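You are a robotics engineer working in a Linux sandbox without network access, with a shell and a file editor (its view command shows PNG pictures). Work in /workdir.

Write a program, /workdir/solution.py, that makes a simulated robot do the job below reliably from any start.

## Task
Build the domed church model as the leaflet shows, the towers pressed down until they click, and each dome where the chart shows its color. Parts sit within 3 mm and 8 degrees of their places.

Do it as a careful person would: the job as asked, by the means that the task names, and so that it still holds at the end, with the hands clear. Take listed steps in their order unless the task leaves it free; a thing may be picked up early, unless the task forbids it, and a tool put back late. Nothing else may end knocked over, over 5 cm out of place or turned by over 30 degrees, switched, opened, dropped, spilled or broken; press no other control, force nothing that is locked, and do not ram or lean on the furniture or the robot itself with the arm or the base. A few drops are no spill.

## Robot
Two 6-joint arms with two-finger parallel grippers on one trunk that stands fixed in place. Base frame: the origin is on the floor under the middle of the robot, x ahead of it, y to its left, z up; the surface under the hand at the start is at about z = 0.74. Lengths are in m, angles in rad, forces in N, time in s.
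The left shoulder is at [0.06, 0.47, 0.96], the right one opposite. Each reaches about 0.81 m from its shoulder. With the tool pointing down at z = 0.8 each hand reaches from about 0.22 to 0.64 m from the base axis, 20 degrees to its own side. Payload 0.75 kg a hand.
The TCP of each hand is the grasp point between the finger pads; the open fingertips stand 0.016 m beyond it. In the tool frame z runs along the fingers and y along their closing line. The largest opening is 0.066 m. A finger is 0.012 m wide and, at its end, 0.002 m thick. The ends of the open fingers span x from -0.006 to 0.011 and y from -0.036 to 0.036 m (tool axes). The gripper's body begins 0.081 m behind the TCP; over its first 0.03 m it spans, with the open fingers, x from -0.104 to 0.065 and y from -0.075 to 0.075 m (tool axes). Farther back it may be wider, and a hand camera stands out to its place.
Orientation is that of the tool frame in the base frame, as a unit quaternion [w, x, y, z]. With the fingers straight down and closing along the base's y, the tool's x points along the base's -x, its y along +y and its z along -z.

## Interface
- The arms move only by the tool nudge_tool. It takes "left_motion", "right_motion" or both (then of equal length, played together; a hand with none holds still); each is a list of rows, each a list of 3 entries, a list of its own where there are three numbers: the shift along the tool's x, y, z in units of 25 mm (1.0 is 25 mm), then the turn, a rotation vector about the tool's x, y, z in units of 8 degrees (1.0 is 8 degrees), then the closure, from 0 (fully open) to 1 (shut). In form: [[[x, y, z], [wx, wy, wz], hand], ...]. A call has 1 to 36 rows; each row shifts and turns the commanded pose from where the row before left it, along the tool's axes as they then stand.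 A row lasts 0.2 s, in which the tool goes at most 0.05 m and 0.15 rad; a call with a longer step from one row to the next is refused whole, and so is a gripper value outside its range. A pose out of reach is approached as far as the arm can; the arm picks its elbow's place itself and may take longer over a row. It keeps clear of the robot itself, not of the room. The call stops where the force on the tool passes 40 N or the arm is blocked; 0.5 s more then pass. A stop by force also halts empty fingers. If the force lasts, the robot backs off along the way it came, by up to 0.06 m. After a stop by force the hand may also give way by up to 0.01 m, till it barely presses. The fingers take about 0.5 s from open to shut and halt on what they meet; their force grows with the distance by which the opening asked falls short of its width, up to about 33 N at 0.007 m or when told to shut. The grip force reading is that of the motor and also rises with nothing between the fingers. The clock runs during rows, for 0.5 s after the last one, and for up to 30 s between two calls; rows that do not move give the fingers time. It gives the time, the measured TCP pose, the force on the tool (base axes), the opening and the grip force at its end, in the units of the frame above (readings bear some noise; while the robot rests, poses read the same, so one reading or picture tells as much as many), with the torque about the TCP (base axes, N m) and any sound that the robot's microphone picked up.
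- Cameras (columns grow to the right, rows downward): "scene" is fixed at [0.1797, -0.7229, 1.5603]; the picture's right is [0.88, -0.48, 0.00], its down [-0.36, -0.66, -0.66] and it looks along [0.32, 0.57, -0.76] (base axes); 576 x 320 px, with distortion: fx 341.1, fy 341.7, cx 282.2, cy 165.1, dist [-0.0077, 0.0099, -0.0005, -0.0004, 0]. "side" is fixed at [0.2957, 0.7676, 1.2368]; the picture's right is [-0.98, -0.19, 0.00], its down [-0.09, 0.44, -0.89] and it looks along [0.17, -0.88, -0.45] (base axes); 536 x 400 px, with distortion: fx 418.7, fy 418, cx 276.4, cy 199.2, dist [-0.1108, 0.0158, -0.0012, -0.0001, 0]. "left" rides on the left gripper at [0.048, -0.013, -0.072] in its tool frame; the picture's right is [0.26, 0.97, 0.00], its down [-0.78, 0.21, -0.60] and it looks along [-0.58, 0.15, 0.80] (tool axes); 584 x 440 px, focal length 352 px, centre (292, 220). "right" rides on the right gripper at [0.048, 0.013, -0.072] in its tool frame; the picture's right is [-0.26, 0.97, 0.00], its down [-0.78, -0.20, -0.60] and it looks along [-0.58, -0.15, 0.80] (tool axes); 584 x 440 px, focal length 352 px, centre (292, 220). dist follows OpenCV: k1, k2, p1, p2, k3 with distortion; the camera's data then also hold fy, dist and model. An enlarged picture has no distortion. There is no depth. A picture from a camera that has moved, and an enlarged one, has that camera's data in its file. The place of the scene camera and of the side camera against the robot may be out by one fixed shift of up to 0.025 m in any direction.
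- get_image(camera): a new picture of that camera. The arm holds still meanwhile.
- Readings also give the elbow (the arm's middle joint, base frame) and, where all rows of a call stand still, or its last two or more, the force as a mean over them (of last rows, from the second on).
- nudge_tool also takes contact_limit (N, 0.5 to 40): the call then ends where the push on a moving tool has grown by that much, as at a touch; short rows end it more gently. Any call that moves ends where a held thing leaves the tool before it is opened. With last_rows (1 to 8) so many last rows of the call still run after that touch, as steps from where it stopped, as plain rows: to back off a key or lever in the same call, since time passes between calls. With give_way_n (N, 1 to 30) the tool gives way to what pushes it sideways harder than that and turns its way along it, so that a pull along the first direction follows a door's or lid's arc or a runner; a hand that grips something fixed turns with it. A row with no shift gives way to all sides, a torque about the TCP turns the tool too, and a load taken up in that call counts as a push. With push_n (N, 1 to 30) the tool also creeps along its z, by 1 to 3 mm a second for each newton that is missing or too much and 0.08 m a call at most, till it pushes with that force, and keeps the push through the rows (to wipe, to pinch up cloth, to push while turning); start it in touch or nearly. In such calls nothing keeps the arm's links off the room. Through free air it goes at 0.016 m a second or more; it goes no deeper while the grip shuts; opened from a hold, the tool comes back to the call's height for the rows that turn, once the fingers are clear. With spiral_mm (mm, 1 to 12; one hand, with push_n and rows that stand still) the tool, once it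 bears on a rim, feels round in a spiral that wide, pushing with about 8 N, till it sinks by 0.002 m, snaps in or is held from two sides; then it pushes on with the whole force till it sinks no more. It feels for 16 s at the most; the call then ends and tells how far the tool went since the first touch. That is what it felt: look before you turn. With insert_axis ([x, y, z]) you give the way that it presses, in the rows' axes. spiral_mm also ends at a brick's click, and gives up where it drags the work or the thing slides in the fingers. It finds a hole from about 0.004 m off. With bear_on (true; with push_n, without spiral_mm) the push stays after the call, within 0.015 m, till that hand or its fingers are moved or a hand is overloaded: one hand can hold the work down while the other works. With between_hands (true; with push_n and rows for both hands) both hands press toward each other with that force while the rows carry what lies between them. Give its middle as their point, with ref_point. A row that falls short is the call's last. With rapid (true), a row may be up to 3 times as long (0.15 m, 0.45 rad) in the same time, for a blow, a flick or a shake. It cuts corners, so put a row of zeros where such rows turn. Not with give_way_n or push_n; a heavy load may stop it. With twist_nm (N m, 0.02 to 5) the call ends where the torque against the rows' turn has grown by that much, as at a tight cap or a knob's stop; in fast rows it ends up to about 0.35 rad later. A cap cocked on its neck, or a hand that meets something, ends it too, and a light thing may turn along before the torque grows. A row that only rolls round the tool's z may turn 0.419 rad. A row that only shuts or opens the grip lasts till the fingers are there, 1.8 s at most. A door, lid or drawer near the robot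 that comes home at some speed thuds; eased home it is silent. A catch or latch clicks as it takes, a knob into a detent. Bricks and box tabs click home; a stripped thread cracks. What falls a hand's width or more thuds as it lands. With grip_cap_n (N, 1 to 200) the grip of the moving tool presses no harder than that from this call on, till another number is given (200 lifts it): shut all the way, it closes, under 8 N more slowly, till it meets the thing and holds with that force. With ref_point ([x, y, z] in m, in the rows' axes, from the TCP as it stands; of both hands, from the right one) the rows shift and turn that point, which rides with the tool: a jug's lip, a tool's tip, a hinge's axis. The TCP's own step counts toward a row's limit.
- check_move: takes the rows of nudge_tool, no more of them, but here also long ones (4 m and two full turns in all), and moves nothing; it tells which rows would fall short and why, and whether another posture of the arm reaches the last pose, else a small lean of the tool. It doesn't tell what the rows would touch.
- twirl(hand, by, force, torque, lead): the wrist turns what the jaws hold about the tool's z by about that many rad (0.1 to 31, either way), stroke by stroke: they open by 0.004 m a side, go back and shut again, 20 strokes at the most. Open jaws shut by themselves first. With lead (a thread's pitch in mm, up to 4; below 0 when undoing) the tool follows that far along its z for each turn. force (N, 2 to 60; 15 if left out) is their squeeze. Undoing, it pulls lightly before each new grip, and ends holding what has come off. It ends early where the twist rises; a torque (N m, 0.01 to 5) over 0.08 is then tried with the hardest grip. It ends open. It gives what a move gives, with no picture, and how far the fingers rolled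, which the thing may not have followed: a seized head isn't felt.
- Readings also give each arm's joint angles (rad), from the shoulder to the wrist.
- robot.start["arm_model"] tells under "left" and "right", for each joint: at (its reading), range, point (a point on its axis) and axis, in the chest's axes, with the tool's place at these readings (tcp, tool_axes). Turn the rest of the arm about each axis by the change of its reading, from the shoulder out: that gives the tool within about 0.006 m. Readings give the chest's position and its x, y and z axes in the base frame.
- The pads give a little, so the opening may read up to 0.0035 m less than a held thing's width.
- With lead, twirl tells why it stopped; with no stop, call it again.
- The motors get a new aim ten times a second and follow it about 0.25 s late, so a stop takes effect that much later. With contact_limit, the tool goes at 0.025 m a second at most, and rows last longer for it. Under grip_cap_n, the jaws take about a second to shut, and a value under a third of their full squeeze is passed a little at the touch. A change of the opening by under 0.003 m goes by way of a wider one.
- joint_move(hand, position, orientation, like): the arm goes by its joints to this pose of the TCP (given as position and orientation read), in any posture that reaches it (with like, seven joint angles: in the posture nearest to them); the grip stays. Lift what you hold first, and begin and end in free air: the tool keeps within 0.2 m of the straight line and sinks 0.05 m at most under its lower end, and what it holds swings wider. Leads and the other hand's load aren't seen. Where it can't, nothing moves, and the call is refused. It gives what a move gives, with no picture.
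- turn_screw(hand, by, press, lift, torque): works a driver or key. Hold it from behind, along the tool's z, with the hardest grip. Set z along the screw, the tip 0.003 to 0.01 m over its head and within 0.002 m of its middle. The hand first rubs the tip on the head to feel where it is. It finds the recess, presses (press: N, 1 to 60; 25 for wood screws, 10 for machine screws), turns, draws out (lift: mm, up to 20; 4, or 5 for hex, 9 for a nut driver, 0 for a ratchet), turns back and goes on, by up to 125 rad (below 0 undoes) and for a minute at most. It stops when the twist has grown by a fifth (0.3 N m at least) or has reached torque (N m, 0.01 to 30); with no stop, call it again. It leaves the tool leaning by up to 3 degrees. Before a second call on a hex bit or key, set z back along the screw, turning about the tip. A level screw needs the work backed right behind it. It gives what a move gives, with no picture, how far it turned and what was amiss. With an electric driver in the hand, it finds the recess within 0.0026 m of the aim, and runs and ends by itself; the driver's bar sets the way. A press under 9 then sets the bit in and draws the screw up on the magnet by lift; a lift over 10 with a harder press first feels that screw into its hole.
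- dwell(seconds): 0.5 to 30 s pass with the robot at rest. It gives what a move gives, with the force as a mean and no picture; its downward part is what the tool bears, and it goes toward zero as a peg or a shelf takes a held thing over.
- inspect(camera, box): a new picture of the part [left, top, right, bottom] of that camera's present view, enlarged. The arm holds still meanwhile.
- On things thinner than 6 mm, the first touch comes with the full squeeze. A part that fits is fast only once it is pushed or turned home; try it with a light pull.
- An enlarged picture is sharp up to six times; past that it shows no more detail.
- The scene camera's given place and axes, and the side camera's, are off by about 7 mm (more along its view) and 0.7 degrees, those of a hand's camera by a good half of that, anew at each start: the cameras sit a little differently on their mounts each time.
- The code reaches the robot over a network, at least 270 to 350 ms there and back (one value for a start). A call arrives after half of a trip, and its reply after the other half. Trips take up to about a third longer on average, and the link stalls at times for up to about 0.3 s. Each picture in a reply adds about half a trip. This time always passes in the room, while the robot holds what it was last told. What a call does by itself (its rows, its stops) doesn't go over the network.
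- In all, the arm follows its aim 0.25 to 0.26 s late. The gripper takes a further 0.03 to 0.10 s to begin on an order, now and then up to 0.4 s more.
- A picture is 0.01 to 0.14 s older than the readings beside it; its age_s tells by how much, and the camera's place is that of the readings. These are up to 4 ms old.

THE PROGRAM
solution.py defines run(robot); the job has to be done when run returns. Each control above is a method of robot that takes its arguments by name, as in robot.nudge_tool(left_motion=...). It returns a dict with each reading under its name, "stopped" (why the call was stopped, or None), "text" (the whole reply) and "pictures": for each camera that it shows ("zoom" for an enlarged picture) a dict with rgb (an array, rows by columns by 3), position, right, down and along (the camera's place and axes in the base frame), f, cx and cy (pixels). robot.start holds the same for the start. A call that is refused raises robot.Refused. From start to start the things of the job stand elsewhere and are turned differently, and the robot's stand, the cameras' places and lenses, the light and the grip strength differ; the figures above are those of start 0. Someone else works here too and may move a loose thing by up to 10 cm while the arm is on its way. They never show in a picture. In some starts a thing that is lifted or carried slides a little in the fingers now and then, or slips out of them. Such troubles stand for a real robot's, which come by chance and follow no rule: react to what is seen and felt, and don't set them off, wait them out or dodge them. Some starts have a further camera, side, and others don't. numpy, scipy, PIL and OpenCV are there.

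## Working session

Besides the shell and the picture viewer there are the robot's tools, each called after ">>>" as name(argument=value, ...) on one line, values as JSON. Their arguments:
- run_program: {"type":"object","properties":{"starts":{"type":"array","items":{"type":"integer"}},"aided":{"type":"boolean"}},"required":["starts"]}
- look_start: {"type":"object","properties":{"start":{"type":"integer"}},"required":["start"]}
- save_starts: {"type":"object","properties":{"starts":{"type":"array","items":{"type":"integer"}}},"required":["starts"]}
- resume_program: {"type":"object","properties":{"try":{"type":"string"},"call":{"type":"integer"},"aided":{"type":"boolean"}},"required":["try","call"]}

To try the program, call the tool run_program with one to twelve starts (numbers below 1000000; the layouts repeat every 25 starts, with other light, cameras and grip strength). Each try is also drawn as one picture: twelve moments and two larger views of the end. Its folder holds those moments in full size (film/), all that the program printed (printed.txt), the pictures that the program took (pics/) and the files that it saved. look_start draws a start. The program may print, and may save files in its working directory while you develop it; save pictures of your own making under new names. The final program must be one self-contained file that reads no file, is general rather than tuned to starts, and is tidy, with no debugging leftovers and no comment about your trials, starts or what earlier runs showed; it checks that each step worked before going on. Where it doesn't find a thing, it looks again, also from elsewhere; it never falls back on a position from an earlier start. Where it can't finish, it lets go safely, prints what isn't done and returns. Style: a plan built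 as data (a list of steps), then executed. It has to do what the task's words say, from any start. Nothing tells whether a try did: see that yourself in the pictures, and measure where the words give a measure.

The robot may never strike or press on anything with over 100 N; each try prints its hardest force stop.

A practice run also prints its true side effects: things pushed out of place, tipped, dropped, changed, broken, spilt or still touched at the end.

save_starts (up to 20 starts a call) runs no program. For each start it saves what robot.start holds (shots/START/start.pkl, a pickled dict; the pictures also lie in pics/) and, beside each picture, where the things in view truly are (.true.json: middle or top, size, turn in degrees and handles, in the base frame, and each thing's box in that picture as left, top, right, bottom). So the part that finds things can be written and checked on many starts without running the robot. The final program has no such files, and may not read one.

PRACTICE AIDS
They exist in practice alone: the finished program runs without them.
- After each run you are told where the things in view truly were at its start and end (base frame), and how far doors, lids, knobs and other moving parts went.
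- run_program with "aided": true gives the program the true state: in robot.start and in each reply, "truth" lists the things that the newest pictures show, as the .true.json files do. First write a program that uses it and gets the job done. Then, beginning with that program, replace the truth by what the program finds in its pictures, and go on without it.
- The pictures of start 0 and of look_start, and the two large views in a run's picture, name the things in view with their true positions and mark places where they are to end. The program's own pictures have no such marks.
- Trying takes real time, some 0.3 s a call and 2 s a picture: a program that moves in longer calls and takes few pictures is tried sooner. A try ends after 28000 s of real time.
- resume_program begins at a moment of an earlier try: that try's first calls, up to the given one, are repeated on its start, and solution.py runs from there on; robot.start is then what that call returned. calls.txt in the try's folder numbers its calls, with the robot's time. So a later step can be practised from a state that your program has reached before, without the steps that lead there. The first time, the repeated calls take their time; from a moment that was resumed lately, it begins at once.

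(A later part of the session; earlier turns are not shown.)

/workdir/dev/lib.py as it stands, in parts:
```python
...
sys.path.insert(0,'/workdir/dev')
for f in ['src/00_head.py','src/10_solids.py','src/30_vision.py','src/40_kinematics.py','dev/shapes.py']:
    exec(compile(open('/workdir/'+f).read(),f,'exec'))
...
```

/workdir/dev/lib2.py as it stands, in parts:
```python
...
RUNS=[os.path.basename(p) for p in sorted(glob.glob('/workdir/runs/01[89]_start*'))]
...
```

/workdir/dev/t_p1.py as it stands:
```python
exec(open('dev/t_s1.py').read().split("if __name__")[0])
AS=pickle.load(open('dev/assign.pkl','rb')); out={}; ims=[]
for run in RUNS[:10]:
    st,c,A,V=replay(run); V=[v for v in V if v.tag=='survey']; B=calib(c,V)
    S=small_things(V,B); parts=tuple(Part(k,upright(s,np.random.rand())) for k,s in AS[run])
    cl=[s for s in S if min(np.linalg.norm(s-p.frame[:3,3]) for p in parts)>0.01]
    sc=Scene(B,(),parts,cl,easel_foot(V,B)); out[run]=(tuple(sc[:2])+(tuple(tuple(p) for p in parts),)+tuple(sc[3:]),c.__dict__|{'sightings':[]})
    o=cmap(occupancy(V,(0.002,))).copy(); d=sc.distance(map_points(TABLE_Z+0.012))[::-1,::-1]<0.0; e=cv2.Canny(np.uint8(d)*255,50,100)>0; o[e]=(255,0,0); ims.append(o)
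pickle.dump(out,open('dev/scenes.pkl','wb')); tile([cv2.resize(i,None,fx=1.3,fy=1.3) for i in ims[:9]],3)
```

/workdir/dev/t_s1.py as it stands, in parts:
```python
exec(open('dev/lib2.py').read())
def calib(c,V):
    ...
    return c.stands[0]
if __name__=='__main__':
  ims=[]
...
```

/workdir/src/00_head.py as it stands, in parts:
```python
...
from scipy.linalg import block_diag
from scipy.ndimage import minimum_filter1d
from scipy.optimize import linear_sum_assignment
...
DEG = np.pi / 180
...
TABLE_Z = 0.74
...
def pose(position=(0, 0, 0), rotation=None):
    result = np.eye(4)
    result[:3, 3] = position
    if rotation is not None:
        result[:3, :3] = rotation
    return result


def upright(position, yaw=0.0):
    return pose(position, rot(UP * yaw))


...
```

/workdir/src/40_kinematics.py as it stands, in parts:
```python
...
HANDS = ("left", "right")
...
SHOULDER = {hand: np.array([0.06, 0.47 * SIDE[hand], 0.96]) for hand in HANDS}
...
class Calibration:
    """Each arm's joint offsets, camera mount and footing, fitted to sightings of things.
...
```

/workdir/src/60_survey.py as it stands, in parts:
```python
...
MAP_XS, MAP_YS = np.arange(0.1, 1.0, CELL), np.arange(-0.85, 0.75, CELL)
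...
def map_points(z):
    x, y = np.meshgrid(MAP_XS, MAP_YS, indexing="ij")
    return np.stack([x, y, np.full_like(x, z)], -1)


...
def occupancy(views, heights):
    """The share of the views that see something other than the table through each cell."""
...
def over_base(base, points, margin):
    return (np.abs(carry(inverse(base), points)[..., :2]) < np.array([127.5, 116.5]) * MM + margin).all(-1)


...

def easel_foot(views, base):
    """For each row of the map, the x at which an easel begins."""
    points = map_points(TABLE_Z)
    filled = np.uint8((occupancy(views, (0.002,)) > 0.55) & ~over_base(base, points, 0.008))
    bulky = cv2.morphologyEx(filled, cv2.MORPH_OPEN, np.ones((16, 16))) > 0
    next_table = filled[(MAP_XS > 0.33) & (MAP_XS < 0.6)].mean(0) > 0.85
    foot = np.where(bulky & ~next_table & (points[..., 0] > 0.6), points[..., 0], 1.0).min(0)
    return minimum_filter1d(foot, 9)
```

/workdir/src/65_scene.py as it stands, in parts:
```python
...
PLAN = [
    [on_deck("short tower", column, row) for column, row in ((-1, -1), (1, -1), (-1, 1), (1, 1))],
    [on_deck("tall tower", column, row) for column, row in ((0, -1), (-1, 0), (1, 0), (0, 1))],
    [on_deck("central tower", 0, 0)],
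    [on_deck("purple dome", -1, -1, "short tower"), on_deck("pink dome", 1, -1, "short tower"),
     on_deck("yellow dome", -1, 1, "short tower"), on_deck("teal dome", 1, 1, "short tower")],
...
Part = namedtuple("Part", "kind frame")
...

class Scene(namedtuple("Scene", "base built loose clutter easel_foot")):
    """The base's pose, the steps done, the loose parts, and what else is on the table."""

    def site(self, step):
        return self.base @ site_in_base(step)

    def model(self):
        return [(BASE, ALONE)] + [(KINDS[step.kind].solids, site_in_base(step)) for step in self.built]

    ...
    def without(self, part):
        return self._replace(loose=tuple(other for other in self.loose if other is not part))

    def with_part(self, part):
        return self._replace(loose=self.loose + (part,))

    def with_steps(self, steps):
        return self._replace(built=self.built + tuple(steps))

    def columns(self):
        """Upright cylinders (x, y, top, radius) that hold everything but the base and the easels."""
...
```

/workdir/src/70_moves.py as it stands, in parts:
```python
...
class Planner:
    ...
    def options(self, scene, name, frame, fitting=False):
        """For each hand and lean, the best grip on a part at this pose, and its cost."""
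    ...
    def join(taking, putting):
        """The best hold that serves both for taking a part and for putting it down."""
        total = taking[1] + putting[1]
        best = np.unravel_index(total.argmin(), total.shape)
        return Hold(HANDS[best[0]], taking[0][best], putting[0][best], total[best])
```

View /workdir/pics/m.png

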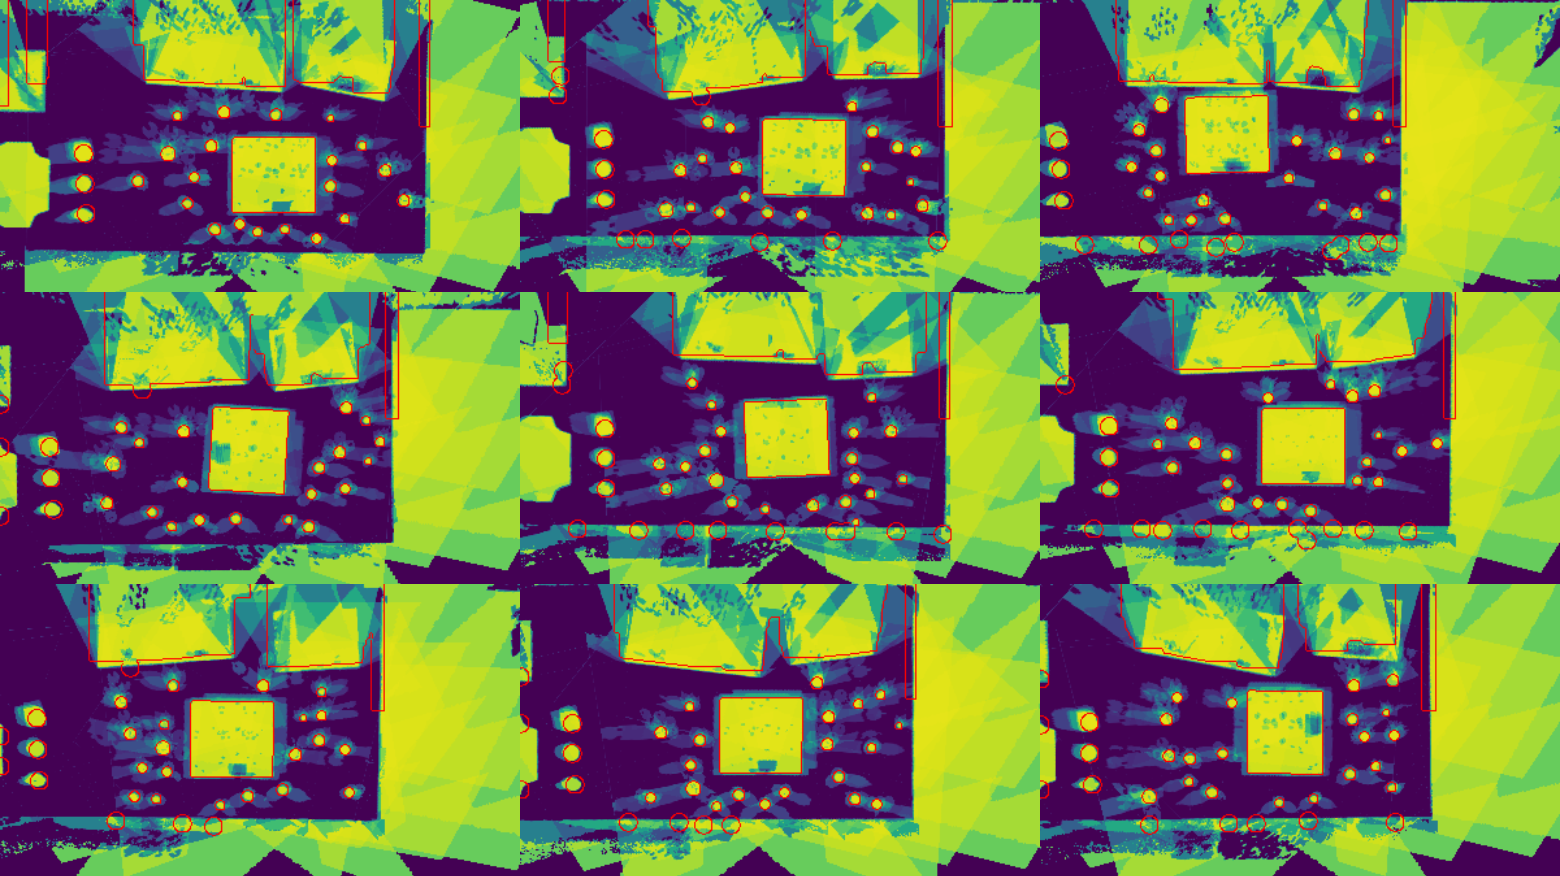

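```bash
cd /workdir; python - <<'E'
s=open('src/60_survey.py').read()
a=s.index('def easel_foot')
s=s[:a]+'''def table_limits(views, base):
    """The x of the table's near edge and, for each y of the map, the x at which an easel begins."""
    points, filled = map_points(TABLE_Z), occupancy(views, (0.002,)) > 0.55
    edge = MAP_XS[(filled[:, np.abs(MAP_YS) < 0.35].mean(1) > 0.5) & (MAP_XS < 0.3)].max(initial=0.22)
    filled = np.uint8(filled & ~over_base(base, points, 0.008))
    bulky = cv2.morphologyEx(filled, cv2.MORPH_OPEN, np.ones((16, 16))) > 0
    next_table = maximum_filter1d(filled[(MAP_XS > 0.33) & (MAP_XS < 0.6)].mean(0) > 0.85, 13)
    foot = np.where(bulky & ~next_table & (points[..., 0] > 0.6), points[..., 0], 1.0).min(0)
    return edge, maximum_filter1d(minimum_filter1d(foot, 27), 21)
'''
open('src/60_survey.py','w').write(s)
s=open('src/65_scene.py').read()
s=s.replace("base built loose clutter easel_foot","base built loose clutter table_edge easel_foot")
open('src/65_scene.py','w').write(s)
s=open('src/00_head.py').read()
s=s.replace("import minimum_filter1d","import maximum_filter1d, minimum_filter1d")
open('src/00_head.py','w').write(s)
s=open('dev/t_p1.py').read()
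s=s.replace("for p in parts)>0.01]","for p in parts)>0.01 and s[0]>0.3]").replace("easel_foot(V,B))","*table_limits(V,B)); print(run,sc.table_edge,min(p.frame[0,3] for p in parts),len(cl))")
open('dev/t_p1.py','w').write(s)
E
python dev/t_p1.py
cat >> src/70_moves.py <<'E'

    def free_spots(self, scene, count=10):
        """Open places on the table that both hands reach, well apart from each other."""
        spots = np.array([(x, y, TABLE_Z) for x in np.arange(scene.table_edge + 0.035, 0.56, 0.01)
                          for y in np.arange(-0.25, 0.251, 0.01)])
        level = scene.columns()
        room = (np.linalg.norm(spots[:, None, :2] - level[:, :2], axis=2) - level[:, 3]).min(1)
        far = np.max([np.linalg.norm(spots - SHOULDER[hand], axis=1) for hand in HANDS], 0)
        merit = np.minimum(room, 0.06) - 0.3 * np.maximum(far - 0.6, 0)
        merit[(room < 0.028) | over_base(scene.base, spots, 0.028)] = -np.inf
        merit[over_base(scene.base, spots, 0.05)] -= 0.01
        while count and merit.max() > -np.inf:
            spot = spots[merit.argmax()]
            merit[np.linalg.norm(spots - spot, axis=1) < 0.035] = -np.inf
            count -= 1
            yield spot

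    def by_way_of_table(self, scene, part, putting, later):
        """The best way to set the part down elsewhere first: total cost, hold and pose."""
        taking = self.options(scene.without(part), *part)
        best = np.inf, None, None
        for spot in self.free_spots(scene.without(part)):
            frame = upright(spot, np.pi / 8)
            there = self.options(scene.without(part), part.kind, frame)
            again = there if later is scene else self.options(later.without(part), part.kind, frame)
            hold = self.join(taking, there)
            best = min(best, (hold.cost + self.join(again, putting).cost, hold, frame), key=lambda way: way[0])
        return best
E
cat > dev/t_p2.py <<'E'
exec(open('dev/lib2.py').read())
SC=pickle.load(open('dev/scenes.pkl','rb'))
def get(run):
    t,d=SC[run]; c=Calibration.__new__(Calibration); c.__dict__=d
    return Scene(t[0],t[1],tuple(Part(*p) for p in t[2]),*t[3:]),c
def lean_of(T): return np.arctan2(T[2,0],-T[2,2])/DEG
if __name__=='__main__':
  for run in RUNS[:10]:
    sc,c=get(run); P=Planner(c); t0=time.time(); txt=[]
    for stage in PLAN:
        todo=list(stage)
        while todo:
            hard=[P.options(sc.with_steps([o for o in todo if o is not s]),s.kind,sc.site(s),True)[1].min() for s in todo]
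            put={s:P.options(sc,s.kind,sc.site(s),True) for s in todo}
            st=todo[int(np.argmax(np.minimum(hard,50)-np.minimum([put[s][1].min() for s in todo],20)))]
            same=[s for s in todo if s.kind==st.kind]; parts=[p for p in sc.loose if p.kind==st.kind]
            take=[P.options(sc.without(p),*p) for p in parts]
            C=np.array([[min(P.join(t,put[s]).cost,t[1].min()+put[s][1].min()+1.2,50) for t in take] for s in same])
            k=linear_sum_assignment(C)[1][same.index(st)]; part=parts[k]; hold=P.join(take[k],put[st]); via=''
            if hold.cost>take[k][1].min()+put[st][1].min()+1.2:
                tot,h1,F=P.by_way_of_table(sc,part,put[st],sc)
                if tot+0.8<hold.cost:
                    via='[%s%.0f %.1f]'%(h1.hand[0],lean_of(h1.take),h1.cost); sc=sc.without(part); part=Part(part.kind,F); hold=P.join(P.options(sc,*part),put[st]); sc=sc.with_part(part)
            txt.append('%s%s%s%.0f(%.1f)'%(st.kind[:2],via,hold.hand[0].upper(),lean_of(hold.put),hold.cost)+('' if hold.cost<3.5 else '!take%.1f put%.1f'%(take[k][1].min(),put[st][1].min())))
            sc=sc.without(part).with_steps([st]); todo.remove(st)
    print(run,'%.0fs'%(time.time()-t0),' '.join(txt))
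E
python dev/t_p2.py
```

```text
018_start0 0.22 0.2640000000000001 4
018_start1 0.2600000000000001 0.3360000000000002 6
019_start15 0.2680000000000001 0.3200000000000002 3
019_start18 0.22 0.27600000000000013 7
019_start2 0.27200000000000013 0.28800000000000014 5
019_start24 0.27600000000000013 0.3240000000000002 4
019_start4 0.27200000000000013 0.31600000000000017 6
019_start5 0.27200000000000013 0.31200000000000017 6
019_start7 0.27600000000000013 0.3240000000000002 6
019_start9 0.2640000000000001 0.29600000000000015 7
018_start0 4s shL-10(0.7) shR0(0.2) shR-15(1.1) shR0(0.2) taL-20(1.0) taR0(0.0) taR0(0.0) ta[l-45 1.9]R-5(0.4) ce[l0 0.0]R0(0.2) puR0(0.2) piR0(0.4) yeR-15(1.1) te[l-20 0.9]R0(0.2) orR0(0.4) grL20(inf)!takeinf put0.3 blR-10(0.7) re[l0 0.1]R-10(0.6) teR0(1.6) trL-15(0.8) goR-10(1.0)
018_start1 4s shL-25(2.2) shR0(0.1) shR-20(1.3) shR0(0.5) taR0(0.0) ta[l0 0.0]R-10(0.5) taR0(0.0) ta[l0 0.1]R-10(0.6) ce[l0 0.0]R0(0.2) puR0(0.2) pi[l0 0.2]R0(0.3) yeR-25(1.6) te[l0 0.2]R-5(0.6) orR0(0.2) grR-10(0.6) blR0(0.2) re[l-20 0.8]R-15(0.8) teR-20(3.6)!take1.9 put0.8 trL-15(0.8) goR-5(0.7)
019_start15 5s sh[r0 0.0]L-40(2.8) shL0(0.2) shL-10(0.6) sh[r-25 0.8]L-20(1.0) taL0(0.1) taL0(0.1) ta[r0 0.0]L-20(1.0) ta[r0 0.0]L-25(1.4) ceL-10(0.8) pu[r0 0.2]L0(0.2) piL-10(0.8) ye[r-10 0.7]L-20(1.1) teL-40(3.0) blL-25(1.4) or[r0 0.1]L0(0.1) gr[r-20 0.8]L-5(0.5) reL-30(1.8) teL-15(2.8) trL-15(1.0) go[r0 0.4]L-20(1.3)
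019_start18 3s shL-20(1.4) shL0(0.2) shR-10(0.7) shR0(0.2) taR-25(1.3) taL-10(0.5) taL-10(0.5) taR0(0.1) ceL-25(1.5) puL-25(1.5) piL0(0.2) yeR-10(0.8) te[l0 0.3]R0(0.2) grR-25(1.4) or[r0 0.1]L-10(0.6) blL-10(0.6) reR0(0.2) teR-15(2.7) trL20(inf)!take0.1 putinf goR-20(1.4)
019_start2 3s sh[l0 0.1]L-40(2.8) shR-20(1.1) shR0(0.2) shL-10(0.8) taL-20(1.2) taR-5(0.4) ta[l0 0.1]R-30(1.8) taR0(0.1) ce[l0 0.1]R-15(0.8) puR-20(1.3) piL-35(2.4) yeR-15(1.0) teL-25(1.6) orR-30(1.9) grR-5(0.5) blL-25(1.3) reL-25(1.4) teR-15(3.0) tr[l-40 1.7]R-25(2.4) goR-20(1.6)
019_start24 4s shL20(inf)!takeinf put2.1 shR-10(0.6) shR0(0.2) shR-15(0.9) ta[l0 0.0]R-5(0.5) taR-25(1.4) ta[l0 0.0]R-5(0.5) taR-25(1.5) ce[l0 0.0]R-10(0.6) puR-10(0.8) piR0(0.3) yeL20(inf)!takeinf put2.1 te[l0 0.2]R-15(0.9) grR-25(1.4) re[l0 0.1]R-25(1.3) orR0(0.2) bl[l0 0.2]R0(0.2) teR-10(2.5) trL-15(0.8) goR-15(1.2)
019_start4 3s shL0(0.2) shR0(0.2) shL-20(1.3) shR-25(1.6) taR-15(0.7) taL-5(0.5) taL-10(0.5) taL20(inf)!takeinf put1.8 ceL-20(1.1) puR-30(2.3) piL-20(1.3) yeL-25(1.5) te[l0 0.3]R-25(1.7) reL-35(2.3) orR-15(0.8) grL-25(1.6) bl[l-30 1.2]R-15(0.8) teR-30(4.2)!take1.0 put2.0 trL-15(0.9) goR-35(2.4)
019_start5 4s shL0(0.3) shR0(0.3) shL-30(1.8) shR-25(1.5) taR-40(3.4) taL-15(0.7) taR-10(0.6) taR-10(0.5) ceL-30(2.0) pu[r0 0.2]L0(0.3) pi[l-10 0.8]R0(0.2) ye[r-15 0.8]L-30(1.8) teR-25(1.7) reR-40(2.7) orR-10(0.7) gr[r0 0.1]L-15(0.9) bl[l0 0.2]R-15(0.8) teR-25(3.7)!take1.2 put2.1 trL-15(0.8) goR-30(2.1)
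019_start7 3s shR0(0.3) shR-30(2.0) shL-10(0.7) shL-30(2.0) taR-50(4.2)!take0.4 put3.2 taL-15(0.7) taR-25(1.3) taL-15(0.9) ceL-30(2.1) puR0(0.5) pi[l0 0.2]R-30(1.9) yeL-15(1.0) teL-30(2.0) blL-45(3.5) orR-20(1.0) grR-20(1.0) reL-20(1.1) teR-30(4.6)!take0.8 put2.6 tr[l0 0.2]R-15(0.8) goR-35(2.5)
019_start9 4s shL-35(2.7) shL-5(0.6) shR-25(1.5) shR0(0.2) taR-40(3.0) taL-20(0.9) taR-10(0.6) taL-20(0.9) ceL-30(2.3) pu[r-20 0.9]L-35(2.3) piL-5(0.6) yeR-25(1.6) te[l0 0.2]R0(0.3) grR-40(2.7) or[r0 0.1]L-20(1.0) blL-20(1.1) re[l0 0.1]R-15(0.8) teR-25(4.0)!take0.8 put2.2 trL20(inf)!take0.1 putinf goR-30(2.1)
```

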